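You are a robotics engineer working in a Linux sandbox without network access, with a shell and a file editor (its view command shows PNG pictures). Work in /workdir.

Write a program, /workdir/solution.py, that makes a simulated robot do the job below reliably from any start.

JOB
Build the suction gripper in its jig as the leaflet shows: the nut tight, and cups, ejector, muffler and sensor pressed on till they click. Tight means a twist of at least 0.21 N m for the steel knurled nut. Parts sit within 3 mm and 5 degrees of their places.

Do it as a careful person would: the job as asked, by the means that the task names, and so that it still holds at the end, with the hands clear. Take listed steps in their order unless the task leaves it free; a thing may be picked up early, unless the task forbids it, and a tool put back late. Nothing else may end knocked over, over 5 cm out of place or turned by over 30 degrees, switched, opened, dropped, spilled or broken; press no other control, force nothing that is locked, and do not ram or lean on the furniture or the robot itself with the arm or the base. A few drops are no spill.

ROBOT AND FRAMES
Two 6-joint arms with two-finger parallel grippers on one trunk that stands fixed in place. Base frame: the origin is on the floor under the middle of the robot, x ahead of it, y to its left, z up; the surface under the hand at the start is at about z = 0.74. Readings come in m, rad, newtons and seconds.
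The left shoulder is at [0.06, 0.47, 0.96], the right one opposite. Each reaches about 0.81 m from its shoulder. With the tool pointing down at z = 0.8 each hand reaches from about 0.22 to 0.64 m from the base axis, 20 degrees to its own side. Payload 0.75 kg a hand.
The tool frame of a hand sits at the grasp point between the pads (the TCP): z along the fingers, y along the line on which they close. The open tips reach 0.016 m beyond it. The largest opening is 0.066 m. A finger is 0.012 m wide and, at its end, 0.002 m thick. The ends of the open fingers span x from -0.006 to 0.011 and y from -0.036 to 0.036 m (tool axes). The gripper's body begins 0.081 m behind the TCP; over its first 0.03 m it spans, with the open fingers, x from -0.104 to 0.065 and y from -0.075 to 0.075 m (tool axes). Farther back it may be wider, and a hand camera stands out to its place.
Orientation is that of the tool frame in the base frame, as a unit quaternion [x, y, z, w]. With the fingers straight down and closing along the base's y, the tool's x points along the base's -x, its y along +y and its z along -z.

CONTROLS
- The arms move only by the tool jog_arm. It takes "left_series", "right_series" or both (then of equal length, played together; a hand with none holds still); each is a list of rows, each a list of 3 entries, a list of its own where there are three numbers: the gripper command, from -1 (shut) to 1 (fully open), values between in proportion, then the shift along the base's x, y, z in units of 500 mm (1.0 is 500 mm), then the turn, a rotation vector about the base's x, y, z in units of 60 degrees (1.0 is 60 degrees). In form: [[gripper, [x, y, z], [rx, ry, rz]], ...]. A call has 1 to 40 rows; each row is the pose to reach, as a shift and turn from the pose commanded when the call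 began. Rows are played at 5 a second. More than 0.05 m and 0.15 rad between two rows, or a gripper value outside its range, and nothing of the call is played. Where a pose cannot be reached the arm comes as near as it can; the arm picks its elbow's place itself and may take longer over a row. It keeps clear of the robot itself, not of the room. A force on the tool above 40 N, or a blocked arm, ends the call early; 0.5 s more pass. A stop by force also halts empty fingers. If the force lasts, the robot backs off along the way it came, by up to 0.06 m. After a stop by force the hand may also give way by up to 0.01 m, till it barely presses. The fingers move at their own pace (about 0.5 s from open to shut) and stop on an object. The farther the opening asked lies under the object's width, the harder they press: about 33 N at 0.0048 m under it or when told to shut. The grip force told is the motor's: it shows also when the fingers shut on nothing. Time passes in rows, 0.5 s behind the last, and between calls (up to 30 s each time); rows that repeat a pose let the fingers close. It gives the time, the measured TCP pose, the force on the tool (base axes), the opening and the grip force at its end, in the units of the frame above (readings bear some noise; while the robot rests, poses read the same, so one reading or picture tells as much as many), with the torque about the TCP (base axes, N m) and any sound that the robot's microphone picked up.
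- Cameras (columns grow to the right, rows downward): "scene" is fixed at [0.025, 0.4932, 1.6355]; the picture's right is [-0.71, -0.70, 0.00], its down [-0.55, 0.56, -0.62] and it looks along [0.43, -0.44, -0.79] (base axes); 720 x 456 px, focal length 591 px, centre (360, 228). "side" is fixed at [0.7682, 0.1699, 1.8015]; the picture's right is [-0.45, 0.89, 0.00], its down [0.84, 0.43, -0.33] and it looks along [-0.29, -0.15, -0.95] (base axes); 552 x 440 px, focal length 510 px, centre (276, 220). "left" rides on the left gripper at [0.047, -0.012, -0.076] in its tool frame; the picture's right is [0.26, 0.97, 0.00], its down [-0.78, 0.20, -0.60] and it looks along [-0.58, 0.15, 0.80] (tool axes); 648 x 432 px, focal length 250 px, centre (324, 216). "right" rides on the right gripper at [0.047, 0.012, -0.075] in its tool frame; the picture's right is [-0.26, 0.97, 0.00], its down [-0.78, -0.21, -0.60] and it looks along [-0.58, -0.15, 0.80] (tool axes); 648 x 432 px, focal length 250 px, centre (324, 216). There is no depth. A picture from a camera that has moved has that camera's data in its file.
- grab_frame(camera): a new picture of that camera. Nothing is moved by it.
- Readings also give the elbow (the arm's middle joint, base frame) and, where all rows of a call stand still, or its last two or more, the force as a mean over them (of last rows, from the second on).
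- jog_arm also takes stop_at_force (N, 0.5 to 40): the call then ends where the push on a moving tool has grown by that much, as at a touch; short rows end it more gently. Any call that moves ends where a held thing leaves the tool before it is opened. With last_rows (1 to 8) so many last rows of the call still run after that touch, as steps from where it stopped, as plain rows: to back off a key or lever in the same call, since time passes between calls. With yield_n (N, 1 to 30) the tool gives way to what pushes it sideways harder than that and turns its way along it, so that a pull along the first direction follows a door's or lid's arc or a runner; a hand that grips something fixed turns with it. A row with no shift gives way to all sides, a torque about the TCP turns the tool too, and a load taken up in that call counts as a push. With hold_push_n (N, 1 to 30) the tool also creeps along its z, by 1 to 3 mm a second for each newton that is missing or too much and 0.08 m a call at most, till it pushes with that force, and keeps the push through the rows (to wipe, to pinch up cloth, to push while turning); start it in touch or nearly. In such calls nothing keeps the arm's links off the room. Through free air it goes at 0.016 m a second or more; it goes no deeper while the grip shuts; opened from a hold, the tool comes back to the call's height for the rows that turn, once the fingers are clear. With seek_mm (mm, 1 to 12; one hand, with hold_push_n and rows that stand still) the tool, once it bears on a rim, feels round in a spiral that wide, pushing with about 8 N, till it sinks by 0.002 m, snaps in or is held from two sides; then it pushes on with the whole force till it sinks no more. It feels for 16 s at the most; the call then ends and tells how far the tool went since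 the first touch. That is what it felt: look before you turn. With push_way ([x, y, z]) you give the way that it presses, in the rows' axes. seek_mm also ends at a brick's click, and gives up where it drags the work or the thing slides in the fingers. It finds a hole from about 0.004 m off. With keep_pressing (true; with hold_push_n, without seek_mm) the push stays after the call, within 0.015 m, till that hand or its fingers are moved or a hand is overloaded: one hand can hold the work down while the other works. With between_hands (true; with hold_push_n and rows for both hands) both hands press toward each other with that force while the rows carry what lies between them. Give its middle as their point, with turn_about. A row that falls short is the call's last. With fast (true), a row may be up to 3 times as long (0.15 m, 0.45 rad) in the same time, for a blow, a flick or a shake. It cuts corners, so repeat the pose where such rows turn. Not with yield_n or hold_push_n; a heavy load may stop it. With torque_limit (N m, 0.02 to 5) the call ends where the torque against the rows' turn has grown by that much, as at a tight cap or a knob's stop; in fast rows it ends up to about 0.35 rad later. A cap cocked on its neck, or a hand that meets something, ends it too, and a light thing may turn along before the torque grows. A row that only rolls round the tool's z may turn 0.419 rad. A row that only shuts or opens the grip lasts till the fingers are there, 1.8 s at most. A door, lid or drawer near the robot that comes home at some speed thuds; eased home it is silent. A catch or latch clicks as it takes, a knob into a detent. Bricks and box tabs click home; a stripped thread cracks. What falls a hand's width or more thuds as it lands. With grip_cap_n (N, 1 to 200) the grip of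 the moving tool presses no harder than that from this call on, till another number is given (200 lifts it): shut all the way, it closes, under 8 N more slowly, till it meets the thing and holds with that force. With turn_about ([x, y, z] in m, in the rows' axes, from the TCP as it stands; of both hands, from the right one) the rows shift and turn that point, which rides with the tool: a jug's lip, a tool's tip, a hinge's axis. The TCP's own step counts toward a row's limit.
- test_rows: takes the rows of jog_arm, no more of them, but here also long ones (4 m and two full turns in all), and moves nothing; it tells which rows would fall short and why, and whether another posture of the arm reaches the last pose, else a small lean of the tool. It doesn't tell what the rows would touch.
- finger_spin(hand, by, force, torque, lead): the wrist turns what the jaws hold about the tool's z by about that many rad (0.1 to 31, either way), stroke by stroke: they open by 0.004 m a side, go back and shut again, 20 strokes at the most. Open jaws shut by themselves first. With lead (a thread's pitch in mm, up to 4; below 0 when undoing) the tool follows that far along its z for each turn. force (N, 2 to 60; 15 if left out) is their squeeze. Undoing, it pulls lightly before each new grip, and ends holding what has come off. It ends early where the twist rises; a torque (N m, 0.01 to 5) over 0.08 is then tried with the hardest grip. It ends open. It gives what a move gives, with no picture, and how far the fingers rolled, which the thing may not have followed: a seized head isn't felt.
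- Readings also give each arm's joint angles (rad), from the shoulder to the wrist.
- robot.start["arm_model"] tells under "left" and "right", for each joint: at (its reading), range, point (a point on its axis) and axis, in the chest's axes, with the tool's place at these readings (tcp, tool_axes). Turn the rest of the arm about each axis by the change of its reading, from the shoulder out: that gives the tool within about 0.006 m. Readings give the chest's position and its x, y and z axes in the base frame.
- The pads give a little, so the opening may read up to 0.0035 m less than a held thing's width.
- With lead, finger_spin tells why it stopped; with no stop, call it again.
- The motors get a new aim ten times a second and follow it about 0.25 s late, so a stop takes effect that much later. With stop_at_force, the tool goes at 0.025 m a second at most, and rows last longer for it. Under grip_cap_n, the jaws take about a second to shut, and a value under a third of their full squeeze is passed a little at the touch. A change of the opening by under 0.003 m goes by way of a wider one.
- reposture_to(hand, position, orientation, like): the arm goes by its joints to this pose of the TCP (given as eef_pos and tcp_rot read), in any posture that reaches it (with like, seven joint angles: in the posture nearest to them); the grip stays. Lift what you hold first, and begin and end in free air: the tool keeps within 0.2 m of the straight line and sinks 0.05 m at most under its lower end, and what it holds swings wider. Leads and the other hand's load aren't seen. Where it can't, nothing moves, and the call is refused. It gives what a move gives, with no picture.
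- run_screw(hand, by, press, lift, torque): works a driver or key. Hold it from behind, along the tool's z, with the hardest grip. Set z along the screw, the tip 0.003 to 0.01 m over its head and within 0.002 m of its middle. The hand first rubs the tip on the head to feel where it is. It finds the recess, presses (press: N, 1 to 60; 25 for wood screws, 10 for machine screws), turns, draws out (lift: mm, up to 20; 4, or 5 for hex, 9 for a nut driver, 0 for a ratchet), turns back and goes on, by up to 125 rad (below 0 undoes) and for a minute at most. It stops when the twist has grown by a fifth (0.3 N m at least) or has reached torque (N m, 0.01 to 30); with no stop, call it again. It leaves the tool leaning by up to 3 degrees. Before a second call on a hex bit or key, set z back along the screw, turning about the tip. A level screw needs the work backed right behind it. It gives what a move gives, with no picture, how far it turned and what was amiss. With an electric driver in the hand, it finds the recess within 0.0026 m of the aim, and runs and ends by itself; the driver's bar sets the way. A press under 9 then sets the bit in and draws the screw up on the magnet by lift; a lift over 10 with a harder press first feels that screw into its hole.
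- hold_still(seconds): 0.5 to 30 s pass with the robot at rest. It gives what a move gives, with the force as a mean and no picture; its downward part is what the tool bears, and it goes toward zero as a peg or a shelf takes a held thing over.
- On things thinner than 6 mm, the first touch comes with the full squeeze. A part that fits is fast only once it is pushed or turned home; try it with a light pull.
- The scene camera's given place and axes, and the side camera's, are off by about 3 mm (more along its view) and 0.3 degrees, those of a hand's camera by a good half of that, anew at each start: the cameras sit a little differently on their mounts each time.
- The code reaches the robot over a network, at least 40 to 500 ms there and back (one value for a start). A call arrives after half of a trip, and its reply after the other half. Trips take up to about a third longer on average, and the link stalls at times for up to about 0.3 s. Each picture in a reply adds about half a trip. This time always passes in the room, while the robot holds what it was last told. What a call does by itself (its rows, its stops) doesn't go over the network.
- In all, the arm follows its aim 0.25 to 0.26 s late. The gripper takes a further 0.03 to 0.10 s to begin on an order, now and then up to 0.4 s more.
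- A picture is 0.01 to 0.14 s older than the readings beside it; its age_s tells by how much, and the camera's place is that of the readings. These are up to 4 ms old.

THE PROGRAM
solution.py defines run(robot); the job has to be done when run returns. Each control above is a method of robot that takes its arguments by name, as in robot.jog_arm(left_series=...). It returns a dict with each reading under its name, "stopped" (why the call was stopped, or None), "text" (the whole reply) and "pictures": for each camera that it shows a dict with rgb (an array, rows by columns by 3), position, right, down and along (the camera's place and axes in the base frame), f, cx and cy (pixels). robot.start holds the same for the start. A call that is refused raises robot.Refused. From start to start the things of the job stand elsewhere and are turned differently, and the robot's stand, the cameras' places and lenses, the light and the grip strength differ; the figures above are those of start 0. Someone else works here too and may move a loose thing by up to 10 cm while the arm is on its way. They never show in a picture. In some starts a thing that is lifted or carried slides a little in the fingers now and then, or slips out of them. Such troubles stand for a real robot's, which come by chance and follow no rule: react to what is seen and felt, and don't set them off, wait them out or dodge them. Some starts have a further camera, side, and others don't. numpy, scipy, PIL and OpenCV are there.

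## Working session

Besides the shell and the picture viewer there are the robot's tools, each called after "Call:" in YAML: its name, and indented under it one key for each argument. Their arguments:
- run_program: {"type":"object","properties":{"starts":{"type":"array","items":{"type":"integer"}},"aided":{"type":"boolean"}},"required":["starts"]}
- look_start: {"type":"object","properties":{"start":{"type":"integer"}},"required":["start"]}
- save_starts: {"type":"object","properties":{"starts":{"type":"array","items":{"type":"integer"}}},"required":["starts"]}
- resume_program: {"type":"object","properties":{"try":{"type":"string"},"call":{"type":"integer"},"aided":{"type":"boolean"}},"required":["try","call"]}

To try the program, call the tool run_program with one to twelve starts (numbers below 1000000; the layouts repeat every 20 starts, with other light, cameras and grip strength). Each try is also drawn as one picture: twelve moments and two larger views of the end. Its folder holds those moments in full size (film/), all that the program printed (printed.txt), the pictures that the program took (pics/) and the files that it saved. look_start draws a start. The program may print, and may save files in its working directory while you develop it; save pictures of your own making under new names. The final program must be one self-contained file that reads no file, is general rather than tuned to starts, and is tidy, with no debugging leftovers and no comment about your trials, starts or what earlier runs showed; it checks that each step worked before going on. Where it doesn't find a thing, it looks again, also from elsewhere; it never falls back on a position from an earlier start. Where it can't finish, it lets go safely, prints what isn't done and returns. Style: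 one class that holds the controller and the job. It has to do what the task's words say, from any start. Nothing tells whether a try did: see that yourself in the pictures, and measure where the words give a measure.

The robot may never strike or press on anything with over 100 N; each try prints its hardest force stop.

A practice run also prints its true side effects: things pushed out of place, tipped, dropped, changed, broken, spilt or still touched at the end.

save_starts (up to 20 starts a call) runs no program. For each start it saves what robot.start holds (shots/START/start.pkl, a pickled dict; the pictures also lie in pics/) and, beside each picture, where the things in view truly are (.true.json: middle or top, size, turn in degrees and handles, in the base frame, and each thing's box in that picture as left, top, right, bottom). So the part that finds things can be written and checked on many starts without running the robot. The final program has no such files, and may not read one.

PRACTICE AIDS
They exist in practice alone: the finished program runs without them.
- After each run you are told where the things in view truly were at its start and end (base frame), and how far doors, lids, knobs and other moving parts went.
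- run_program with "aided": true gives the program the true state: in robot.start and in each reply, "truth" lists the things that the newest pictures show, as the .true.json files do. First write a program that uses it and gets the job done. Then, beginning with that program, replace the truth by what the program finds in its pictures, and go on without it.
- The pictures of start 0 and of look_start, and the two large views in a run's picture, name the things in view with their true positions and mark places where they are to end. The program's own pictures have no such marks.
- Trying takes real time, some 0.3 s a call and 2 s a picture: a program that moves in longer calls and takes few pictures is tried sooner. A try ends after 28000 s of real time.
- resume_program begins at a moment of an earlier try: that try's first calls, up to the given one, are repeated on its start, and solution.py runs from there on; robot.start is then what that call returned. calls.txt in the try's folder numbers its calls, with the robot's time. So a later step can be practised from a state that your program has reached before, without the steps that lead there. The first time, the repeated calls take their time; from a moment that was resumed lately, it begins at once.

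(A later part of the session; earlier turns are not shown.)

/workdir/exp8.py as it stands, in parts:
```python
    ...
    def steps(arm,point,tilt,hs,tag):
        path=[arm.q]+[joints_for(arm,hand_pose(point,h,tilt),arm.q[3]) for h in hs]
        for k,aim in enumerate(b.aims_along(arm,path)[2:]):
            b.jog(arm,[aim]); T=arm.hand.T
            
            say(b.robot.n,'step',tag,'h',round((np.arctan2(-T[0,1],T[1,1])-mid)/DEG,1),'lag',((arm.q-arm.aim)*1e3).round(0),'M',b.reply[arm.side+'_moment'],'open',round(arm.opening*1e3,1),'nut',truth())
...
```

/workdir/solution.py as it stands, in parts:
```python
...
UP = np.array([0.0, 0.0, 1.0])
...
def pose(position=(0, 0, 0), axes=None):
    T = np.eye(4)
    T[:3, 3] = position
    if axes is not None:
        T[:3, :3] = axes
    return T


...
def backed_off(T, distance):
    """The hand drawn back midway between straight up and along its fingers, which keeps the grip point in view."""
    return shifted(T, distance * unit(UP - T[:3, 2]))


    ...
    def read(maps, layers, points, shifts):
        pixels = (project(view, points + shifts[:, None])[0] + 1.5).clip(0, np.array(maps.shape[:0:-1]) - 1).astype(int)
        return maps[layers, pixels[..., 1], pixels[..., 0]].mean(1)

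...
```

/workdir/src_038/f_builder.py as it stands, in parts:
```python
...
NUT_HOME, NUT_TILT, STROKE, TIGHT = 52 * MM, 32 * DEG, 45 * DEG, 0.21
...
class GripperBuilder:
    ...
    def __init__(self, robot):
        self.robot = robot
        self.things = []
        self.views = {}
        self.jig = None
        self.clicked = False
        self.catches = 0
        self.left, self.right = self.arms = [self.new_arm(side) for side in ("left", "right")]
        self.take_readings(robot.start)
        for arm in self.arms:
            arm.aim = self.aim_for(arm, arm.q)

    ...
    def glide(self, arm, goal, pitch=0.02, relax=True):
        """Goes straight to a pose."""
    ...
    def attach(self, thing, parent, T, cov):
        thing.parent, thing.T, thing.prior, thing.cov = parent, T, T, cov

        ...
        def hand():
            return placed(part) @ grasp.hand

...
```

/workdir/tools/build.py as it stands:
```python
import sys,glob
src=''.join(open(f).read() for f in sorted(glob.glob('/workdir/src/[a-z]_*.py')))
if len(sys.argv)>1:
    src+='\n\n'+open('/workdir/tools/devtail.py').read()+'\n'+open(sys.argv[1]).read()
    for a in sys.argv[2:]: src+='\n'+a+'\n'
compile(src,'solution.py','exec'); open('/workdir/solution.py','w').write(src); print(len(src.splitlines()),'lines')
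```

```bash
cd /workdir && sed -n 780,1125p src/f_builder.py
```

```text
                break
        T = pose([*placed(part)[:2, 3], goal[2, 3]], rot_z(yaw_of(placed(part) @ inverse(goal))) @ goal[:3, :3])
        self.let_go(arm, None, T, resting_spread(T, part.period == FULL_TURN, 2, 2))
        self.look(arm, part)
        self.leave(part, part.T, 4)

    def sinking(self, arm, drop, aside=0.0):
        """The step of the joints that takes the hand down."""
        return joints_for(arm, shifted(arm.hand.T, aside - drop * UP), arm.q[3]) - arm.q

    def bear(self, arm, step, force, sway=False):
        """Takes a step of the joints and then bears straight down with the load. A mere order to go deeper would
        push it outward. A swaying force helps it down a chamfer on which friction holds it."""
        count = int(np.linalg.norm(twist_between(arm_pose(arm.q), arm_pose(arm.q + step))[:3]) / (2.5 * MM)) + 2
        aims = self.aims_along(arm, list(np.linspace(arm.q, arm.q + step, count)))
        pushes = [-force * share * UP for share in (0, 0.5, 1, 1)]
        if sway:
            axes = rot_z(self.heading_to(arm, arm.hand.T[:3, 3]))
            pushes += [axes @ [0.3 * np.cos(angle) - 0.25, 0.15 * np.sin(angle), -1] * force
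                       for angle in np.arange(4, 15) * np.pi / 4]
            pushes += [-force * UP] * 2
        return self.jog(arm, [*aims, *(aims[-1] + np.array(pushes) @ self.give(arm, arm.q + step))])

    def height_of(self, part, seat):
        """How far the highest of a part's holes still is above its seat."""
        holes = HANDLING[part.name].holes
        return (moved(placed(part), holes) - moved(seat, holes))[:, 2].max()

    def work_down(self, arm, seat, stalls):
        """Works the load down its guides till it is home or stuck; once in them, with the grip kept over the seat."""
        part = arm.load
        how = HANDLING[part.name]
        while stalls < 3 and not self.clicked:
            left = self.height_of(part, seat)
            if left < (how.slack if stalls else 1.5 * MM):
                return
            drop = 1 * MM if stalls else min(left, 12 * MM)
            aside = (moved(seat @ inverse(part.T), GRIP_POINT) - moved(arm.hand.T, GRIP_POINT)) * [1, 1, 0]
            leaning = np.linalg.norm(aside) > 2 * MM and left < how.entries[0] - 3 * MM
            self.bear(arm, self.sinking(arm, drop, aside * leaning), how.force * (1 + 0.25 * stalls),
                      sway=stalls > 0 and not leaning)
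            stalls = stalls + 1 if self.height_of(part, seat) > left - 1.5 * MM else 0

    def land(self, arm, guides, seat, entry, attempt):
        """Sets the load on a rim at some height above seat(). A touch swings the leaning hand outward, and friction
        locks it against going back, so it lands a little short; each further attempt lands a little elsewhere."""
        part = arm.load
        how = HANDLING[part.name]
        outward = unit((seat()[:3, 3] - arm.shoulder) * [1, 1, 0])
        spiral = 0.6 * attempt ** 0.5 * np.array([1.3 * np.cos(2.4 * attempt), 0.8 * np.sin(2.4 * attempt)])
        aside = ((spiral[0] - 1.2) * outward + spiral[1] * np.cross(UP, outward)) * MM
        twist = upright((0, 0, 0), (0, 4, -4, 0)[attempt % 4] * DEG * (part.name == "flange"))

        def over(height):
            return shifted(seat(), (entry + height) * UP + aside) @ twist @ inverse(part.T)

        self.glide(arm, over(5 * MM), 0.005)
        self.look(arm, *guides, part)
        holes = moved(part.T, how.holes)
        self.settle(arm, over(5 * MM), holes, 1.3 * MM, 3.5 * MM)
        self.bear(arm, self.short_step(arm, over(-3 * MM), holes, 2 * MM), 0.6 * how.force)
        short = (seat()[:3, 3] - placed(part)[:3, 3]) @ outward
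        if self.height_of(part, seat()) > entry - 1 * MM and short > 0.5 * MM:
            self.bear(arm, self.sinking(arm, 5 * MM), 0.3 * how.force)

    def insert(self, arm, base, place):
        """Threads the load into its guides and brings it home at a place on a base. Tells whether it got there."""
        part, guides = arm.load, [] if base is self.jig else [base]
        how = HANDLING[part.name]

        def seat():
            return placed(base) @ place

        entry = how.entries[0]
        self.travel(arm, backed_off(shifted(seat(), entry * UP) @ inverse(part.T), 0.04))
        self.look(arm, *guides, part)
        self.clicked = False
        height = self.height_of(part, seat())
        for attempt in range(4 if part.name == "flange" else 8):
            if not self.can_reach(arm, shifted(seat(), entry * UP) @ inverse(part.T)):
                break
            self.land(arm, guides, seat, entry, attempt)
            self.work_down(arm, seat(), int(self.height_of(part, seat()) > entry - 1.2 * MM))
            self.look(arm, *guides, part)
            height = self.height_of(part, seat())
            if part.name not in CLICKING:
                if height < how.slack and lean_of(placed(part)) < 6 * DEG:
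                    return True
            elif self.clicked or (height < entry - 3 * MM and self.press(arm, 17)):
                return True
            entry = how.entries[how.entries > height - 4 * MM].min(initial=how.entries[0])
        self.glide(arm, shifted(arm.hand.T, (how.entries[0] + 0.01 - height) * UP), 0.005)
        return False

    def press(self, arm, hardest):
        """Pushes the load straight down, harder and harder. Tells whether it clicked."""
        for force in range(5, hardest + 1, 3):
            if self.clicked or not self.bear(arm, self.sinking(arm, 1 * MM), force):
                break
        return self.clicked

    def read_boss(self, arm):
        """Holds the flange up to the other hand's camera to see how its boss, hidden from above, is turned."""
        flange, viewer = arm.load, self.other(arm)
        spot = np.array([0.47, 0.08 * arm.shoulder[1], TABLE + 0.16])
        heading = self.heading_to(viewer, spot)
        axes = hand_pose(spot, heading, 34 * DEG)[:3, :3]
        eye = spot - 0.2 * np.array([np.cos(heading), np.sin(heading), 0.12])
        yaws, merits = np.arange(0, 90, 2) * DEG, 0
        for turn in np.array([0, 20, 40]) * DEG * -np.sign(arm.shoulder[1]):
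            self.travel(arm, upright(spot, self.heading_to(arm, spot) + turn) @ inverse(flange.T))
            if turn == 0:
                self.travel(viewer, pose(eye - axes @ viewer.camera.T[:3, 3], axes))
            merits += boss_merits(self.picture(viewer), flange, [arm.hand, viewer.hand], yaws)
        self.park(viewer)
        merits = merits + 0.6 * (np.roll(merits, 1) + np.roll(merits, -1))
        self.turn_over(flange, upright((0, 0, 0), yaws[merits.argmax()]))
        flange.period = np.pi / 2

    def turn_over(self, part, twin):
        """Gives a part other axes of its own, without changing where it is."""
        turn = np.kron(np.eye(2), twin[:3, :3])
        part.T, part.prior, part.cov = part.T @ twin, part.prior @ twin, turn.T @ part.cov @ turn

    def best_seat(self, arm, seats):
        """The seat that the hand can best bring its load to as it holds it now."""
        grasp = SimpleNamespace(hand=inverse(arm.load.T), jaws=arm.grasp.jaws)
        return self.easiest(arm, seats, grasp, self.obstacles(arm.load))

    def put_aside(self, arm):
        """Stands the load on a free spot of the table; failing that, lays it there as it hangs from the hand."""
        part, spots = arm.load, self.free_spots(arm.load)
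        goal = self.best_seat(arm, self.ways_to_lay(part, np.eye(3), spots, 15 * DEG))[1]
        if goal is None:
            axes = (hand_pose(spots[0], self.heading_to(arm, spots[0]), 20 * DEG) @ part.T)[:3, :3]
            goal = self.ways_to_lay(part, axes, spots, FULL_TURN)[0]
        self.set_down(arm, goal)

    def shove(self, part):
        """Pushes a part that no hand can grip out of its corner."""
        arm, start, end = self.plan_shove(part)
        if arm is None:
            raise LookupError(f"no hand can get at the {part.name}")
        self.park(self.other(arm))
        self.travel(arm, backed_off(start, 0.05))
        self.look_at(arm, part)
        self.set_jaws(arm, 0)
        self.glide(arm, start, 0.008)
        self.settle(arm, start, [GRIP_POINT], 2 * MM, 1.5 * MM)
        self.glide(arm, end, 0.004)
        self.glide(arm, backed_off(arm.hand.T, 0.05), 0.012)
        part.found_at = []

    def fetch(self, part):
        """Takes a part up. Gives the hand and the seat turned to suit it, or else makes a move toward that."""
        plan = self.route(part, twins(part.seat, part.period))
        if not np.isfinite(plan.cost):
            self.shove(part)
            self.find_again(part)
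            return None, None
        arm, fallen = plan.arm, not stands(placed(part))
        if not self.grip(part, plan):
            raise LookupError(f"the {part.name} was not where it should be")
        self.glide(arm, shifted(arm.hand.T, 0.025 * UP), 0.008)
        if fallen:
            self.set_down(arm, plan.goal)
            self.find_again(part, expected=True)
            return None, None
        if part.name == "flange":
            self.read_boss(arm)
        cost, seat = self.best_seat(arm, twins(part.seat, part.period))
        if cost < (HANDOVER_COST + 6 if part.name == "flange" or not plan.final else np.inf):
            return arm, seat
        if plan.final or part.name == "flange":
            self.put_aside(arm)
        else:
            self.set_down(arm, plan.goal)
        return None, None

    def release(self, arm, base, place):
        """Lets go of the load on its seat. Tells whether it is home: it has clicked, or a picture shows it there."""
        part = arm.load
        lean = 8 if part.name == "stem" else 2.5
        self.let_go(arm, base, place, spread([1, 1, 2.5], [lean, lean, 2 if part.period else 0.1]))
        for turn in (0, 30, -30):
            if turn:
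                self.overlook(arm, placed(part)[:3, 3], turn * DEG, 25 * DEG, 0.22)
            seen = self.look(arm, part)
            off = twist_between(place, part.T)
            caught = part.name in CLICKING and not self.open_catches()
            if caught or (seen and np.linalg.norm(off[:3]) < 3 * MM and lean_of(part.T) < 5 * DEG):
                off = off * [0.5, 0.5, 0, 0, 0, 0.5] * (part.name == "frame")
                self.attach(part, base, place @ twist_pose(off), spread([0.5, 0.5, 0.1], [0.1, 0.1, 0.4]))
                return True
        return False

    def fit(self, part, base, at):
        """Puts a part on its seat, which lies at a place in the axes of another thing. A part that gets lost on the way
        is searched for."""
        part.seat = placed(base) @ pose(np.array(at) * MM)
        for _ in range(16):
            try:
                arm, seat = self.fetch(part)
                if arm is None:
                    continue
                place = inverse(placed(base)) @ seat
                if not self.insert(arm, base, place):
                    self.put_aside(arm)
                    self.find_again(part, expected=True)
                elif not self.release(arm, base, place):
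                    self.find_again(part, expected=True)
                else:
                    return self.tighten(part) if part.name == "nut" else None
            except LookupError:
                self.find_again(part)
        raise RuntimeError(f"the {part.name} would not go on")

    # ------------------------------------------------------------ the catches

    def pressed_on(self):
        return [thing for thing in self.things if thing.name in CLICKING and rides_on(thing, self.jig)]

    def open_catches(self):
        return max(0, len(self.pressed_on()) - self.catches)

    def press_again(self, part):
        """Takes hold of a part that lies on its seat and bears down on it. Tells whether it clicked."""
        home, seat = (part.parent, part.prior, part.cov), placed(part.parent) @ part.prior
        self.attach(part, None, seat, resting_spread(seat, part.period == FULL_TURN, 1, 1, 1.5, 1))
        plan, self.clicked = self.plan(part, seat, twins(seat, part.period)), False
        with contextlib.suppress(LookupError):
            if np.isfinite(plan.cost) and self.grip(part, plan):
                self.press(plan.arm, 8)
                self.let_go(plan.arm, *home)
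        self.attach(part, *home)
        return self.clicked

    def secure(self, last):
        """Presses parts on again till every catch holds, beginning where the hand last worked."""
        suspects = sorted(self.pressed_on(), key=lambda part: np.linalg.norm((placed(part) - placed(last))[:2, 3]))
        if last.parent in suspects:
            suspects[:2] = last.parent, last
        for part in suspects * 2:
            for _ in range(3):
                if not (self.open_catches() and self.press_again(part)):
                    break
        if self.open_catches():
            raise RuntimeError("a part has sprung off its catch and will not click again")

    # ------------------------------------------------------------ the nut

    def on_nut(self, arm, nut, turn):
        """The hand's pose on the nut, at a turn from the middle of its stroke."""
        point = moved(self.jig.T, [0, 0, nut.T[2, 3] + 10.5 * MM])
        return hand_pose(point, self.heading_to(arm, point) + turn, NUT_TILT)

    def swing(self, arm, nut, start, end, stepwise=False):
        """Swings the leaning hand round the nut's axis. Step by step, it gives the twists that it reads on the way."""
        path = [arm.q]
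        for turn in np.linspace(start, end, int(abs(end - start) / (3 * DEG if stepwise else 0.11)) + 2)[1:]:
            path.append(joints_for(arm, self.on_nut(arm, nut, turn), path[-1][3]))
        aims = self.aims_along(arm, path)
        calls, twists = [[aim] for aim in aims[2:]] if stepwise else [aims + aims[-1:]], []
        for rows in calls:
            twists.append(self.reply[f"{arm.side}_moment"][2] if arm.sure and self.jog(arm, rows) else np.nan)
        return np.array(twists)

    def turn_nut(self, arm, nut, reach, stepwise=False):
        """One stroke on the nut, from a turn to its opposite, with the hardest grip."""
        width = HANDLING["nut"].width
        nut.prior = pose(nut.T[2, 3] * UP)
        self.look(arm, nut)
        self.settle(arm, self.on_nut(arm, nut, reach), [GRIP_POINT], 2 * MM, 2 * MM)
        self.set_jaws(arm, 0)
        held = abs(arm.opening - width) < 4 * MM
        twists = self.swing(arm, nut, reach, -reach, stepwise) if held else None
        self.set_jaws(arm, width + 0.012)
        if not held:
            raise LookupError("the nut is not on its stud")
        return twists

    def nut_twist(self, arm, nut):
        """The twist that the nut withstands: what the arm reads on it beyond what it reads swinging free."""
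        reach = 18 * DEG
        self.swing(arm, nut, -STROKE, reach)
        free = self.swing(arm, nut, reach, -reach, stepwise=True)
        self.swing(arm, nut, -reach, reach)
        twists = np.convolve(self.turn_nut(arm, nut, reach, stepwise=True) - free, np.ones(3) / 3, "valid")
        return twists[np.isfinite(twists)].max(initial=0)

    def tighten(self, nut):
        """Runs the nut down onto the frame and tightens it. No hand reaches it upright, so it leans and swings."""
        arm, rest, twists = self.left, nut.cov, []
        self.park(self.right)
        nut.cov, arm.jaws = spread([0.4, 0.4, 2], [1, 1, 0.1]), HANDLING["nut"].width + 0.012
        for stroke in range(45):
            if stroke == 0 or not arm.sure:
                self.travel(arm, backed_off(self.on_nut(arm, nut, STROKE), 0.04))
                self.look(arm, nut)
                self.glide(arm, self.on_nut(arm, nut, STROKE), 0.006)
            self.turn_nut(arm, nut, STROKE)
            if nut.T[2, 3] - NUT_HOME > (0.5 * MM if stroke < 25 else 2 * MM):
                self.swing(arm, nut, -STROKE, STROKE)
                continue
            twists.append(self.nut_twist(arm, nut))
            if twists[-1] > 1.4 * TIGHT or sum(twist > 1.1 * TIGHT for twist in twists) > 2:
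                self.glide(arm, backed_off(arm.hand.T, 0.05), 0.012)
                return self.attach(nut, self.jig, pose(NUT_HOME * UP), rest)
            self.swing(arm, nut, -18 * DEG, STROKE)
        self.glide(arm, backed_off(arm.hand.T, 0.05), 0.012)
        raise RuntimeError("the nut did not come tight")

    # ------------------------------------------------------------ the whole job

    def do_step(self, name, base, at):
        part = next(part for part in self.named(name) if not rides_on(part, self.jig))
        self.fit(part, self.named(base)[0], at)
        self.secure(part)

    def stand_back(self):
        """Puts down whatever is held and takes both hands out of the way."""
        for arm in sorted(self.arms, key=lambda arm: arm.parked):
            with contextlib.suppress(LookupError, self.robot.Refused):
                if arm.load:
                    self.put_aside(arm)
            with contextlib.suppress(LookupError, self.robot.Refused):
                self.park(arm)

    def build(self):
        steps = list(LEAFLET)
        try:
            self.survey()
            while steps:
                self.do_step(*steps[0])
                steps.pop(0)
        except (RuntimeError, self.robot.Refused) as trouble:
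            print(f"Stopped: {trouble}. Not done: {', '.join(step[0] for step in steps)}.")
        self.stand_back()


def run(robot):
    GripperBuilder(robot).build()
```

```bash
cd /workdir && python3 - <<'EOF'
p='src/f_builder.py'
s=open(p).read()
def rep(a,b):
    global s
    assert s.count(a)==1,(a,s.count(a))
    s=s.replace(a,b)
rep("""        self.catches = 0
        self.left, self.right""","""        self.catches = 0
        self.twist = 0.0
        self.left, self.right""")
rep("""                self.glide(arm, backed_off(arm.hand.T, 0.05), 0.012)
                return self.attach(nut, self.jig, pose(NUT_HOME * UP), rest)
""","""                self.twist = max(twists)
                self.glide(arm, backed_off(arm.hand.T, 0.05), 0.012)
                return self.attach(nut, self.jig, pose(NUT_HOME * UP), rest)
""")
rep("""                steps.pop(0)
        except""","""                steps.pop(0)
            print(f"Built: the nut withstood {self.twist:.2f} N m and {self.catches} catches hold.")
        except""")
open(p,'w').write(s)
EOF
python3 tools/build.py && tail -20 solution.py && grep -c "^class " solution.py && grep -n "open(\|pickle\|truth" solution.py; mkdir -p src_039 && cp src/*.py src_039/ && cp solution.py src_039/solution_final.txt
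```

```text
2041 lines
                if arm.load:
                    self.put_aside(arm)
            with contextlib.suppress(LookupError, self.robot.Refused):
                self.park(arm)

    def build(self):
        steps = list(LEAFLET)
        try:
            self.survey()
            while steps:
                self.do_step(*steps[0])
                steps.pop(0)
            print(f"Built: the nut withstood {self.twist:.2f} N m and {self.catches} catches hold.")
        except (RuntimeError, self.robot.Refused) as trouble:
            print(f"Stopped: {trouble}. Not done: {', '.join(step[0] for step in steps)}.")
        self.stand_back()


def run(robot):
    GripperBuilder(robot).build()
1
```

Call:
run_program:
  starts: [212,213,214,215,216,217,218,219,220,221,222,223]
  aided: false

```text
start 212: the program ran to its end; ended at 2011 s after 827 calls; force stops 0; side effects: none; picture: runs/039_start212/film.png
truly, at the start (base frame, m): round tool flange middle [0.482, -0.16, 0.767], turned -104.0 degrees; orange gripper frame middle [0.594, -0.211, 0.761], turned -90.0 degrees; steel cup stem middle [0.615, 0.451, 0.779], turned -80.0 degrees; red spring sleeve middle [0.556, 0.441, 0.758], turned -80.0 degrees; steel cup stem middle [0.624, 0.397, 0.779], turned -80.0 degrees; red spring sleeve middle [0.565, 0.387, 0.758], turned -80.0 degrees; steel cup stem middle [0.634, 0.343, 0.779], turned -80.0 degrees; red spring sleeve middle [0.575, 0.333, 0.758], turned -80.0 degrees; steel cup stem middle [0.643, 0.289, 0.779], turned -80.0 degrees; red spring sleeve middle [0.584, 0.278, 0.758], turned -80.0 degrees; blue suction cup middle [0.497, 0.431, 0.764], turned -80.0 degrees; blue suction cup middle [0.506, 0.376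, 0.764], turned -80.0 degrees; blue suction cup middle [0.516, 0.322, 0.764], turned -80.0 degrees; blue suction cup middle [0.525, 0.268, 0.764], turned -80.0 degrees; steel knurled nut middle [0.402, -0.146, 0.747], turned -114.0 degrees; black vacuum ejector middle [0.459, -0.229, 0.752], turned -87.0 degrees
truly, at the end (base frame, m): round tool flange middle [0.535, 0.03, 0.777], turned 0.0 degrees; orange gripper frame middle [0.535, 0.03, 0.791], turned -90.0 degrees; steel cup stem middle [0.487, 0.12, 0.793], turned -102.0 degrees; red spring sleeve middle [0.487, 0.12, 0.802], turned -119.0 degrees; steel cup stem middle [0.583, 0.12, 0.793], turned -101.0 degrees; red spring sleeve middle [0.583, 0.12, 0.802], turned -105.0 degrees; steel cup stem middle [0.504, -0.06, 0.793], turned -123.0 degrees; red spring sleeve middle [0.504, -0.06, 0.802], turned -121.0 degrees; steel cup stem middle [0.566, -0.06, 0.793], turned -122.0 degrees; red spring sleeve middle [0.567, -0.06, 0.802], turned -120.0 degrees; blue suction cup middle [0.487, 0.12, 0.828], turned -120.0 degrees; blue suction cup middle [0.583, 0.12, 0.828], turned -105.0 degrees; blue suction cup middle [0.504, -0.06, 0.828], turned -119.0 degrees; blue suction cup middle [0.566, -0.06, 0.828], turned -119.0 degrees; steel knurled nut middle [0.535, 0.03, 0.799], turned -126.0 degrees; black vacuum ejector middle [0.529, 0.082, 0.805], turned -90.0 degrees
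Built: the nut withstood 0.40 N m and 7 catches hold.

start 213: the program ran to its end; ended at 1998 s after 902 calls; force stops 16, the hardest at 40 N; side effects: none; picture: runs/039_start213/film.png
truly, at the start (base frame, m): round tool flange middle [0.352, -0.017, 0.767], turned -84.0 degrees; orange gripper frame middle [0.632, -0.178, 0.761], turned -77.0 degrees; steel cup stem middle [0.572, 0.434, 0.779], turned -60.0 degrees; red spring sleeve middle [0.52, 0.404, 0.758], turned -60.0 degrees; steel cup stem middle [0.599, 0.386, 0.779], turned -60.0 degrees; red spring sleeve middle [0.547, 0.356, 0.758], turned -60.0 degrees; steel cup stem middle [0.627, 0.339, 0.779], turned -60.0 degrees; red spring sleeve middle [0.575, 0.309, 0.758], turned -60.0 degrees; steel cup stem middle [0.654, 0.291, 0.779], turned -60.0 degrees; red spring sleeve middle [0.602, 0.261, 0.758], turned -60.0 degrees; blue suction cup middle [0.468, 0.374, 0.764], turned -60.0 degrees; blue suction cup middle [0.495, 0.326, 0.764], turned -60.0 degrees; blue suction cup middle [0.523, 0.279, 0.764], turned -60.0 degrees; blue suction cup middle [0.55, 0.231, 0.764], turned -60.0 degrees; steel knurled nut middle [0.51, -0.206, 0.747], turned -92.0 degrees; black vacuum ejector middle [0.36, -0.192, 0.752], turned -99.0 degrees
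truly, at the end (base frame, m): round tool flange middle [0.535, 0.03, 0.777], turned -91.0 degrees; orange gripper frame middle [0.534, 0.03, 0.791], turned -90.0 degrees; steel cup stem middle [0.487, 0.12, 0.793], turned -103.0 degrees; red spring sleeve middle [0.487, 0.12, 0.802], turned -105.0 degrees; steel cup stem middle [0.583, 0.12, 0.793], turned -88.0 degrees; red spring sleeve middle [0.583, 0.12, 0.802], turned -71.0 degrees; steel cup stem middle [0.504, -0.06, 0.793], turned -102.0 degrees; red spring sleeve middle [0.504, -0.06, 0.802], turned -112.0 degrees; steel cup stem middle [0.566, -0.06, 0.793], turned -124.0 degrees; red spring sleeve middle [0.566, -0.06, 0.802], turned -121.0 degrees; blue suction cup middle [0.487, 0.12, 0.828], turned -91.0 degrees; blue suction cup middle [0.583, 0.12, 0.828], turned -89.0 degrees; blue suction cup middle [0.504, -0.06, 0.828], turned -119.0 degrees; blue suction cup middle [0.566, -0.06, 0.828], turned -103.0 degrees; steel knurled nut middle [0.535, 0.03, 0.799], turned -25.0 degrees; black vacuum ejector middle [0.528, 0.082, 0.805], turned -90.0 degrees
Built: the nut withstood 0.43 N m and 7 catches hold.

start 214: the program ran to its end; ended at 1928 s after 843 calls; force stops 0; side effects: none; picture: runs/039_start214/film.png
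truly, at the start (base frame, m): round tool flange middle [0.487, -0.164, 0.767], turned -86.0 degrees; orange gripper frame middle [0.619, -0.215, 0.761], turned -75.0 degrees; steel cup stem middle [0.45, 0.375, 0.779], turned -68.0 degrees; red spring sleeve middle [0.395, 0.353, 0.758], turned -68.0 degrees; steel cup stem middle [0.471, 0.324, 0.779], turned -68.0 degrees; red spring sleeve middle [0.415, 0.302, 0.758], turned -68.0 degrees; steel cup stem middle [0.491, 0.273, 0.779], turned -68.0 degrees; red spring sleeve middle [0.436, 0.251, 0.758], turned -68.0 degrees; steel cup stem middle [0.512, 0.222, 0.779], turned -68.0 degrees; red spring sleeve middle [0.456, 0.2, 0.758], turned -68.0 degrees; blue suction cup middle [0.339, 0.331, 0.764], turned -68.0 degrees; blue suction cup middle [0.359, 0.28, 0.764], turned -68.0 degrees; blue suction cup middle [0.38, 0.229, 0.764], turned -68.0 degrees; blue suction cup middle [0.401, 0.178, 0.764], turned -68.0 degrees; steel knurled nut middle [0.385, -0.231, 0.747], turned -91.0 degrees; black vacuum ejector middle [0.386, -0.284, 0.752], turned -71.0 degrees
truly, at the end (base frame, m): round tool flange middle [0.535, 0.03, 0.777], turned 179.0 degrees; orange gripper frame middle [0.534, 0.031, 0.791], turned -90.0 degrees; steel cup stem middle [0.487, 0.12, 0.793], turned -103.0 degrees; red spring sleeve middle [0.487, 0.12, 0.802], turned -89.0 degrees; steel cup stem middle [0.583, 0.12, 0.793], turned -91.0 degrees; red spring sleeve middle [0.583, 0.12, 0.802], turned -75.0 degrees; steel cup stem middle [0.504, -0.06, 0.793], turned -124.0 degrees; red spring sleeve middle [0.504, -0.06, 0.802], turned -104.0 degrees; steel cup stem middle [0.566, -0.06, 0.793], turned -102.0 degrees; red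 spring sleeve middle [0.566, -0.06, 0.802], turned -104.0 degrees; blue suction cup middle [0.487, 0.12, 0.828], turned -91.0 degrees; blue suction cup middle [0.583, 0.12, 0.828], turned -77.0 degrees; blue suction cup middle [0.504, -0.06, 0.828], turned -106.0 degrees; blue suction cup middle [0.566, -0.06, 0.828], turned -108.0 degrees; steel knurled nut middle [0.535, 0.03, 0.799], turned -87.0 degrees; black vacuum ejector middle [0.528, 0.083, 0.805], turned -91.0 degrees
Built: the nut withstood 0.49 N m and 7 catches hold.

start 215: the program ran to its end; ended at 1773 s after 802 calls; force stops 0; side effects: none; picture: runs/039_start215/film.png
truly, at the start (base frame, m): round tool flange middle [0.364, -0.115, 0.767], turned -57.0 degrees; orange gripper frame middle [0.62, -0.24, 0.761], turned -107.0 degrees; steel cup stem middle [0.644, 0.372, 0.779], turned -122.0 degrees; red spring sleeve middle [0.593, 0.404, 0.758], turned -122.0 degrees; steel cup stem middle [0.615, 0.325, 0.779], turned -122.0 degrees; red spring sleeve middle [0.564, 0.357, 0.758], turned -122.0 degrees; steel cup stem middle [0.586, 0.278, 0.779], turned -122.0 degrees; red spring sleeve middle [0.535, 0.31, 0.758], turned -122.0 degrees; steel cup stem middle [0.557, 0.232, 0.779], turned -122.0 degrees; red spring sleeve middle [0.506, 0.263, 0.758], turned -122.0 degrees; blue suction cup middle [0.542, 0.435, 0.764], turned -122.0 degrees; blue suction cup middle [0.513, 0.388, 0.764], turned -122.0 degrees; blue suction cup middle [0.484, 0.342, 0.764], turned -122.0 degrees; blue suction cup middle [0.455, 0.295, 0.764], turned -122.0 degrees; steel knurled nut middle [0.467, -0.224, 0.747], turned -64.0 degrees; black vacuum ejector middle [0.367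, -0.226, 0.752], turned -66.0 degrees
truly, at the end (base frame, m): round tool flange middle [0.535, 0.03, 0.777], turned -1.0 degrees; orange gripper frame middle [0.535, 0.03, 0.791], turned -90.0 degrees; steel cup stem middle [0.487, 0.12, 0.793], turned -148.0 degrees; red spring sleeve middle [0.487, 0.12, 0.802], turned -150.0 degrees; steel cup stem middle [0.583, 0.12, 0.793], turned -135.0 degrees; red spring sleeve middle [0.583, 0.12, 0.802], turned -135.0 degrees; steel cup stem middle [0.504, -0.06, 0.793], turned -180.0 degrees; red spring sleeve middle [0.504, -0.06, 0.802], turned -178.0 degrees; steel cup stem middle [0.566, -0.06, 0.793], turned 176.0 degrees; red spring sleeve middle [0.566, -0.06, 0.802], turned 179.0 degrees; blue suction cup middle [0.487, 0.12, 0.828], turned -166.0 degrees; blue suction cup middle [0.583, 0.12, 0.828], turned -135.0 degrees; blue suction cup middle [0.504, -0.06, 0.828], turned -180.0 degrees; blue suction cup middle [0.566, -0.06, 0.828], turned -179.0 degrees; steel knurled nut middle [0.535, 0.03, 0.799], turned 19.0 degrees; black vacuum ejector middle [0.529, 0.082, 0.805], turned -91.0 degrees
Built: the nut withstood 0.54 N m and 7 catches hold.

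start 216: the program ran to its end; ended at 1825 s after 843 calls; force stops 0; side effects: none; picture: runs/039_start216/film.png
truly, at the start (base frame, m): round tool flange middle [0.488, -0.161, 0.767], turned -56.0 degrees; orange gripper frame middle [0.653, -0.213, 0.761], turned -91.0 degrees; steel cup stem middle [0.53, 0.435, 0.779], turned -61.0 degrees; red spring sleeve middle [0.477, 0.406, 0.758], turned -61.0 degrees; steel cup stem middle [0.556, 0.387, 0.779], turned -61.0 degrees; red spring sleeve middle [0.504, 0.358, 0.758], turned -61.0 degrees; steel cup stem middle [0.583, 0.339, 0.779], turned -61.0 degrees; red spring sleeve middle [0.531, 0.31, 0.758], turned -61.0 degrees; steel cup stem middle [0.61, 0.291, 0.779], turned -61.0 degrees; red spring sleeve middle [0.557, 0.262, 0.758], turned -61.0 degrees; blue suction cup middle [0.425, 0.377, 0.764], turned -61.0 degrees; blue suction cup middle [0.451, 0.329, 0.764], turned -61.0 degrees; blue suction cup middle [0.478, 0.281, 0.764], turned -61.0 degrees; blue suction cup middle [0.505, 0.233, 0.764], turned -61.0 degrees; steel knurled nut middle [0.542, -0.278, 0.747], turned -67.0 degrees; black vacuum ejector middle [0.47, -0.273, 0.752], turned -65.0 degrees
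truly, at the end (base frame, m): round tool flange middle [0.535, 0.03, 0.777], turned -91.0 degrees; orange gripper frame middle [0.535, 0.03, 0.791], turned -90.0 degrees; red spring sleeve middle [0.487, 0.12, 0.802], turned -104.0 degrees; red spring sleeve middle [0.583, 0.12, 0.802], turned -75.0 degrees; steel cup stem middle [0.504, -0.06, 0.793], turned -133.0 degrees; red spring sleeve middle [0.504, -0.06, 0.802], turned -119.0 degrees; steel cup stem middle [0.566, -0.06, 0.793], turned -103.0 degrees; red spring sleeve middle [0.566, -0.06, 0.802], turned -119.0 degrees; blue suction cup middle [0.487, 0.12, 0.828], turned -90.0 degrees; blue suction cup middle [0.583, 0.12, 0.828], turned -76.0 degrees; blue suction cup middle [0.504, -0.06, 0.828], turned -119.0 degrees; blue suction cup middle [0.566, -0.06, 0.828], turned -105.0 degrees; steel knurled nut middle [0.535, 0.03, 0.799], turned 1.0 degrees; black vacuum ejector middle [0.529, 0.082, 0.805], turned -90.0 degrees; yellow vacuum sensor middle [0.535, -0.022, 0.805], turned -90.0 degrees; white exhaust muffler middle [0.541, 0.082, 0.826], turned -60.0 degrees
Built: the nut withstood 0.53 N m and 7 catches hold.

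start 217: the program ran to its end; ended at 1761 s after 826 calls; force stops 0; side effects: none; picture: runs/039_start217/film.png
truly, at the start (base frame, m): round tool flange middle [0.394, -0.04, 0.767], turned -58.0 degrees; orange gripper frame middle [0.623, -0.233, 0.761], turned -86.0 degrees; steel cup stem middle [0.499, 0.445, 0.779], turned -65.0 degrees; red spring sleeve middle [0.445, 0.42, 0.758], turned -65.0 degrees; steel cup stem middle [0.522, 0.395, 0.779], turned -65.0 degrees; red spring sleeve middle [0.468, 0.37, 0.758], turned -65.0 degrees; steel cup stem middle [0.545, 0.345, 0.779], turned -65.0 degrees; red spring sleeve middle [0.491, 0.32, 0.758], turned -65.0 degrees; steel cup stem middle [0.568, 0.295, 0.779], turned -65.0 degrees; red spring sleeve middle [0.514, 0.27, 0.758], turned -65.0 degrees; blue suction cup middle [0.39, 0.395, 0.764], turned -65.0 degrees; blue suction cup middle [0.413, 0.345, 0.764], turned -65.0 degrees; blue suction cup middle [0.436, 0.295, 0.764], turned -65.0 degrees; blue suction cup middle [0.459, 0.245, 0.764], turned -65.0 degrees; steel knurled nut middle [0.511, -0.253, 0.747], turned -129.0 degrees; black vacuum ejector middle [0.441, -0.208, 0.752], turned -112.0 degrees
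truly, at the end (base frame, m): round tool flange middle [0.535, 0.03, 0.777], turned 0.0 degrees; orange gripper frame middle [0.535, 0.03, 0.791], turned -90.0 degrees; steel cup stem middle [0.487, 0.12, 0.793], turned -103.0 degrees; red spring sleeve middle [0.487, 0.12, 0.802], turned -105.0 degrees; steel cup stem middle [0.583, 0.12, 0.793], turned -89.0 degrees; red spring sleeve middle [0.583, 0.12, 0.802], turned -90.0 degrees; steel cup stem middle [0.504, -0.06, 0.793], turned -134.0 degrees; red spring sleeve middle [0.504, -0.061, 0.802], turned -112.0 degrees; steel cup stem middle [0.566, -0.06, 0.793], turned -134.0 degrees; red spring sleeve middle [0.566, -0.06, 0.802], turned -119.0 degrees; blue suction cup middle [0.487, 0.12, 0.828], turned -104.0 degrees; blue suction cup middle [0.583, 0.12, 0.828], turned -86.0 degrees; blue suction cup middle [0.504, -0.06, 0.828], turned -119.0 degrees; blue suction cup middle [0.566, -0.06, 0.828], turned -106.0 degrees; steel knurled nut middle [0.535, 0.03, 0.799], turned 149.0 degrees; black vacuum ejector middle [0.529, 0.082, 0.805], turned -91.0 degrees
Built: the nut withstood 0.49 N m and 7 catches hold.

start 218: the program ran to its end; ended at 1817 s after 841 calls; force stops 0; side effects: none; picture: runs/039_start218/film.png
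truly, at the start (base frame, m): round tool flange middle [0.496, -0.161, 0.767], turned -90.0 degrees; orange gripper frame middle [0.636, -0.181, 0.761], turned -91.0 degrees; steel cup stem middle [0.586, 0.46, 0.779], turned -75.0 degrees; red spring sleeve middle [0.529, 0.445, 0.758], turned -75.0 degrees; steel cup stem middle [0.601, 0.407, 0.779], turned -75.0 degrees; red spring sleeve middle [0.543, 0.392, 0.758], turned -75.0 degrees; steel cup stem middle [0.615, 0.354, 0.779], turned -75.0 degrees; red spring sleeve middle [0.557, 0.339, 0.758], turned -75.0 degrees; steel cup stem middle [0.63, 0.301, 0.779], turned -75.0 degrees; red spring sleeve middle [0.572, 0.286, 0.758], turned -75.0 degrees; blue suction cup middle [0.471, 0.429, 0.764], turned -75.0 degrees; blue suction cup middle [0.485, 0.376, 0.764], turned -75.0 degrees; blue suction cup middle [0.499, 0.323, 0.764], turned -75.0 degrees; blue suction cup middle [0.514, 0.27, 0.764], turned -75.0 degrees; steel knurled nut middle [0.399, -0.221, 0.747], turned -106.0 degrees; black vacuum ejector middle [0.473, -0.315, 0.752], turned -107.0 degrees
truly, at the end (base frame, m): round tool flange middle [0.535, 0.03, 0.777], turned -91.0 degrees; orange gripper frame middle [0.534, 0.03, 0.791], turned -90.0 degrees; steel cup stem middle [0.487, 0.12, 0.793], turned -123.0 degrees; red spring sleeve middle [0.487, 0.12, 0.802], turned -120.0 degrees; steel cup stem middle [0.583, 0.121, 0.793], turned -101.0 degrees; red spring sleeve middle [0.583, 0.121, 0.802], turned -91.0 degrees; steel cup stem middle [0.504, -0.06, 0.793], turned -134.0 degrees; red spring sleeve middle [0.504, -0.06, 0.802], turned -136.0 degrees; steel cup stem middle [0.566, -0.06, 0.793], turned -134.0 degrees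; red spring sleeve middle [0.566, -0.06, 0.802], turned -135.0 degrees; blue suction cup middle [0.487, 0.12, 0.828], turned -120.0 degrees; blue suction cup middle [0.583, 0.121, 0.828], turned -106.0 degrees; blue suction cup middle [0.504, -0.06, 0.828], turned -135.0 degrees; blue suction cup middle [0.566, -0.06, 0.828], turned -120.0 degrees; steel knurled nut middle [0.535, 0.03, 0.799], turned -25.0 degrees; black vacuum ejector middle [0.528, 0.083, 0.805], turned -91.0 degrees
Built: the nut withstood 0.37 N m and 7 catches hold.

start 219: the program ran to its end; ended at 2275 s after 871 calls; force stops 0; side effects: none; picture: runs/039_start219/film.png
truly, at the start (base frame, m): round tool flange middle [0.47, -0.167, 0.767], turned -72.0 degrees; orange gripper frame middle [0.624, -0.195, 0.761], turned -74.0 degrees; steel cup stem middle [0.484, 0.4, 0.779], turned -76.0 degrees; red spring sleeve middle [0.426, 0.385, 0.758], turned -76.0 degrees; steel cup stem middle [0.498, 0.347, 0.779], turned -76.0 degrees; red spring sleeve middle [0.44, 0.332, 0.758], turned -76.0 degrees; steel cup stem middle [0.512, 0.293, 0.779], turned -76.0 degrees; red spring sleeve middle [0.453, 0.278, 0.758], turned -76.0 degrees; steel cup stem middle [0.525, 0.24, 0.779], turned -76.0 degrees; red spring sleeve middle [0.467, 0.225, 0.758], turned -76.0 degrees; blue suction cup middle [0.368, 0.37, 0.764], turned -76.0 degrees; blue suction cup middle [0.382, 0.317, 0.764], turned -76.0 degrees; blue suction cup middle [0.395, 0.264, 0.764], turned -76.0 degrees; blue suction cup middle [0.409, 0.21, 0.764], turned -76.0 degrees; steel knurled nut middle [0.382, -0.116, 0.747], turned -61.0 degrees; black vacuum ejector middle [0.365, -0.287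, 0.752], turned -120.0 degrees
truly, at the end (base frame, m): round tool flange middle [0.535, 0.03, 0.777], turned -1.0 degrees; orange gripper frame middle [0.534, 0.03, 0.791], turned -90.0 degrees; steel cup stem middle [0.487, 0.121, 0.793], turned -100.0 degrees; red spring sleeve middle [0.487, 0.12, 0.802], turned -104.0 degrees; steel cup stem middle [0.583, 0.12, 0.793], turned -87.0 degrees; red spring sleeve middle [0.582, 0.12, 0.802], turned -90.0 degrees; steel cup stem middle [0.504, -0.059, 0.793], turned -134.0 degrees; red spring sleeve middle [0.504, -0.059, 0.802], turned -120.0 degrees; steel cup stem middle [0.566, -0.06, 0.793], turned -122.0 degrees; red spring sleeve middle [0.566, -0.06, 0.802], turned -120.0 degrees; blue suction cup middle [0.487, 0.121, 0.828], turned -104.0 degrees; blue suction cup middle [0.583, 0.12, 0.828], turned -76.0 degrees; blue suction cup middle [0.504, -0.059, 0.828], turned -119.0 degrees; blue suction cup middle [0.566, -0.06, 0.828], turned -120.0 degrees; steel knurled nut middle [0.535, 0.03, 0.799], turned -71.0 degrees; black vacuum ejector middle [0.528, 0.082, 0.805], turned -90.0 degrees
Built: the nut withstood 0.52 N m and 7 catches hold.

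start 220: the program ran to its end; ended at 1792 s after 864 calls; force stops 0; side effects: none; picture: runs/039_start220/film.png
truly, at the start (base frame, m): round tool flange middle [0.415, -0.173, 0.767], turned -69.0 degrees; orange gripper frame middle [0.606, -0.197, 0.761], turned -93.0 degrees; steel cup stem middle [0.594, 0.439, 0.779], turned -90.0 degrees; red spring sleeve middle [0.534, 0.439, 0.758], turned -90.0 degrees; steel cup stem middle [0.595, 0.384, 0.779], turned -90.0 degrees; red spring sleeve middle [0.535, 0.384, 0.758], turned -90.0 degrees; steel cup stem middle [0.595, 0.329, 0.779], turned -90.0 degrees; red spring sleeve middle [0.535, 0.329, 0.758], turned -90.0 degrees; steel cup stem middle [0.596, 0.274, 0.779], turned -90.0 degrees; red spring sleeve middle [0.536, 0.274, 0.758], turned -90.0 degrees; blue suction cup middle [0.474, 0.438, 0.764], turned -90.0 degrees; blue suction cup middle [0.475, 0.383, 0.764], turned -90.0 degrees; blue suction cup middle [0.475, 0.328, 0.764], turned -90.0 degrees; blue suction cup middle [0.476, 0.273, 0.764], turned -90.0 degrees; steel knurled nut middle [0.403, -0.247, 0.747], turned -90.0 degrees; black vacuum ejector middle [0.464, -0.295, 0.752], turned -112.0 degrees
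truly, at the end (base frame, m): round tool flange middle [0.535, 0.03, 0.777], turned 0.0 degrees; orange gripper frame middle [0.535, 0.031, 0.791], turned -90.0 degrees; steel cup stem middle [0.487, 0.12, 0.793], turned -137.0 degrees; red spring sleeve middle [0.487, 0.12, 0.802], turned -135.0 degrees; steel cup stem middle [0.583, 0.12, 0.793], turned -103.0 degrees; red spring sleeve middle [0.583, 0.121, 0.802], turned -102.0 degrees; steel cup stem middle [0.504, -0.06, 0.793], turned -147.0 degrees; red spring sleeve middle [0.504, -0.06, 0.802], turned -150.0 degrees; steel cup stem middle [0.566, -0.06, 0.793], turned -148.0 degrees; red spring sleeve middle [0.566, -0.059, 0.802], turned -134.0 degrees; blue suction cup middle [0.487, 0.12, 0.828], turned -135.0 degrees; blue suction cup middle [0.583, 0.12, 0.828], turned -106.0 degrees; blue suction cup middle [0.504, -0.06, 0.828], turned -150.0 degrees; blue suction cup middle [0.566, -0.06, 0.828], turned -135.0 degrees; steel knurled nut middle [0.535, 0.03, 0.799], turned -72.0 degrees; black vacuum ejector middle [0.529, 0.083, 0.805], turned -90.0 degrees
Built: the nut withstood 0.61 N m and 7 catches hold.

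start 221: the program ran to its end; ended at 2001 s after 862 calls; force stops 0; side effects: none; picture: runs/039_start221/film.png
truly, at the start (base frame, m): round tool flange middle [0.401, -0.138, 0.767], turned -86.0 degrees; orange gripper frame middle [0.625, -0.195, 0.761], turned -100.0 degrees; steel cup stem middle [0.562, 0.404, 0.779], turned -91.0 degrees; red spring sleeve middle [0.503, 0.405, 0.758], turned -91.0 degrees; steel cup stem middle [0.561, 0.349, 0.779], turned -91.0 degrees; red spring sleeve middle [0.501, 0.35, 0.758], turned -91.0 degrees; steel cup stem middle [0.56, 0.294, 0.779], turned -91.0 degrees; red spring sleeve middle [0.5, 0.295, 0.758], turned -91.0 degrees; steel cup stem middle [0.558, 0.239, 0.779], turned -91.0 degrees; red spring sleeve middle [0.498, 0.24, 0.758], turned -91.0 degrees; blue suction cup middle [0.443, 0.407, 0.764], turned -91.0 degrees; blue suction cup middle [0.441, 0.352, 0.764], turned -91.0 degrees; blue suction cup middle [0.44, 0.297, 0.764], turned -91.0 degrees; blue suction cup middle [0.438, 0.242, 0.764], turned -91.0 degrees; steel knurled nut middle [0.403, -0.248, 0.747], turned -81.0 degrees; black vacuum ejector middle [0.431, -0.309, 0.752], turned -128.0 degrees
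truly, at the end (base frame, m): round tool flange middle [0.535, 0.03, 0.777], turned -91.0 degrees; orange gripper frame middle [0.534, 0.03, 0.791], turned -90.0 degrees; steel cup stem middle [0.487, 0.12, 0.793], turned -136.0 degrees; red spring sleeve middle [0.487, 0.12, 0.802], turned -121.0 degrees; steel cup stem middle [0.583, 0.121, 0.793], turned -103.0 degrees; red spring sleeve middle [0.582, 0.12, 0.802], turned -101.0 degrees; steel cup stem middle [0.504, -0.06, 0.793], turned -133.0 degrees; red spring sleeve middle [0.503, -0.06, 0.802], turned -135.0 degrees; steel cup stem middle [0.566, -0.06, 0.793], turned -136.0 degrees; red spring sleeve middle [0.565, -0.06, 0.802], turned -121.0 degrees; blue suction cup middle [0.487, 0.12, 0.828], turned -135.0 degrees; blue suction cup middle [0.583, 0.121, 0.828], turned -120.0 degrees; blue suction cup middle [0.504, -0.06, 0.828], turned -110.0 degrees; blue suction cup middle [0.566, -0.06, 0.828], turned -119.0 degrees; steel knurled nut middle [0.535, 0.03, 0.799], turned 12.0 degrees; black vacuum ejector middle [0.528, 0.082, 0.805], turned -90.0 degrees
Built: the nut withstood 0.48 N m and 7 catches hold.

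start 222: the program ran to its end; ended at 1896 s after 886 calls; force stops 0; side effects: none; picture: runs/039_start222/film.png
truly, at the start (base frame, m): round tool flange middle [0.398, -0.037, 0.767], turned -101.0 degrees; orange gripper frame middle [0.606, -0.246, 0.761], turned -89.0 degrees; steel cup stem middle [0.631, 0.381, 0.779], turned -119.0 degrees; red spring sleeve middle [0.579, 0.41, 0.758], turned -119.0 degrees; steel cup stem middle [0.604, 0.333, 0.779], turned -119.0 degrees; red spring sleeve middle [0.552, 0.362, 0.758], turned -119.0 degrees; steel cup stem middle [0.577, 0.285, 0.779], turned -119.0 degrees; red spring sleeve middle [0.525, 0.315, 0.758], turned -119.0 degrees; steel cup stem middle [0.55, 0.237, 0.779], turned -119.0 degrees; red spring sleeve middle [0.498, 0.267, 0.758], turned -119.0 degrees; blue suction cup middle [0.527, 0.44, 0.764], turned -119.0 degrees; blue suction cup middle [0.5, 0.392, 0.764], turned -119.0 degrees; blue suction cup middle [0.472, 0.344, 0.764], turned -119.0 degrees; blue suction cup middle [0.445, 0.296, 0.764], turned -119.0 degrees; steel knurled nut middle [0.423, -0.158, 0.747], turned -109.0 degrees; black vacuum ejector middle [0.438, -0.271, 0.752], turned -61.0 degrees
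truly, at the end (base frame, m): round tool flange middle [0.535, 0.03, 0.777], turned -90.0 degrees; orange gripper frame middle [0.534, 0.03, 0.791], turned -90.0 degrees; steel cup stem middle [0.487, 0.12, 0.793], turned -139.0 degrees; red spring sleeve middle [0.487, 0.12, 0.802], turned -164.0 degrees; steel cup stem middle [0.583, 0.12, 0.793], turned -137.0 degrees; red spring sleeve middle [0.583, 0.12, 0.802], turned -135.0 degrees; steel cup stem middle [0.504, -0.06, 0.793], turned -169.0 degrees; red spring sleeve middle [0.504, -0.06, 0.802], turned -166.0 degrees; steel cup stem middle [0.566, -0.06, 0.793], turned -149.0 degrees; red spring sleeve middle [0.566, -0.06, 0.802], turned -151.0 degrees; blue suction cup middle [0.487, 0.12, 0.828], turned -166.0 degrees; blue suction cup middle [0.583, 0.12, 0.828], turned -150.0 degrees; blue suction cup middle [0.504, -0.06, 0.828], turned 180.0 degrees; blue suction cup middle [0.566, -0.06, 0.828], turned -150.0 degrees; steel knurled nut middle [0.535, 0.03, 0.799], turned -41.0 degrees; black vacuum ejector middle [0.528, 0.082, 0.805], turned -90.0 degrees
Built: the nut withstood 0.42 N m and 7 catches hold.

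start 223: the program ran to its end; ended at 1875 s after 862 calls; force stops 0; side effects: none; picture: runs/039_start223/film.png
truly, at the start (base frame, m): round tool flange middle [0.399, -0.139, 0.767], turned -58.0 degrees; orange gripper frame middle [0.631, -0.214, 0.761], turned -74.0 degrees; steel cup stem middle [0.53, 0.382, 0.779], turned -86.0 degrees; red spring sleeve middle [0.47, 0.378, 0.758], turned -86.0 degrees; steel cup stem middle [0.534, 0.327, 0.779], turned -86.0 degrees; red spring sleeve middle [0.474, 0.323, 0.758], turned -86.0 degrees; steel cup stem middle [0.537, 0.272, 0.779], turned -86.0 degrees; red spring sleeve middle [0.478, 0.268, 0.758], turned -86.0 degrees; steel cup stem middle [0.541, 0.217, 0.779], turned -86.0 degrees; red spring sleeve middle [0.481, 0.213, 0.758], turned -86.0 degrees; blue suction cup middle [0.411, 0.374, 0.764], turned -86.0 degrees; blue suction cup middle [0.414, 0.319, 0.764], turned -86.0 degrees; blue suction cup middle [0.418, 0.264, 0.764], turned -86.0 degrees; blue suction cup middle [0.421, 0.209, 0.764], turned -86.0 degrees; steel knurled nut middle [0.489, -0.233, 0.747], turned -94.0 degrees; black vacuum ejector middle [0.378, -0.301, 0.752], turned -67.0 degrees
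truly, at the end (base frame, m): round tool flange middle [0.535, 0.03, 0.777], turned 0.0 degrees; orange gripper frame middle [0.535, 0.031, 0.791], turned -90.0 degrees; steel cup stem middle [0.487, 0.12, 0.793], turned -124.0 degrees; red spring sleeve middle [0.487, 0.12, 0.802], turned -118.0 degrees; steel cup stem middle [0.583, 0.121, 0.793], turned -101.0 degrees; red spring sleeve middle [0.582, 0.121, 0.802], turned -91.0 degrees; steel cup stem middle [0.504, -0.06, 0.793], turned -135.0 degrees; red spring sleeve middle [0.505, -0.06, 0.802], turned -135.0 degrees; steel cup stem middle [0.566, -0.06, 0.793], turned -136.0 degrees; red spring sleeve middle [0.567, -0.059, 0.802], turned -132.0 degrees; blue suction cup middle [0.487, 0.12, 0.828], turned -120.0 degrees; blue suction cup middle [0.583, 0.121, 0.828], turned -90.0 degrees; blue suction cup middle [0.504, -0.06, 0.828], turned -135.0 degrees; blue suction cup middle [0.566, -0.059, 0.828], turned -121.0 degrees; steel knurled nut middle [0.535, 0.03, 0.799], turned 153.0 degrees; black vacuum ejector middle [0.529, 0.083, 0.805], turned -89.0 degrees
Built: the nut withstood 0.47 N m and 7 catches hold.
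```

```bash
cd /workdir; ls runs/039_start213 | head; wc -l runs/039_start213/calls.txt; grep -n -i "stop" runs/039_start213/calls.txt | cut -c1-220 | head -40; cmp solution.py src_039/solution_final.txt && echo same
```

```text
calls.txt
film
film.png
pics
printed.txt
solution.py
902 runs/039_start213/calls.txt
same
```

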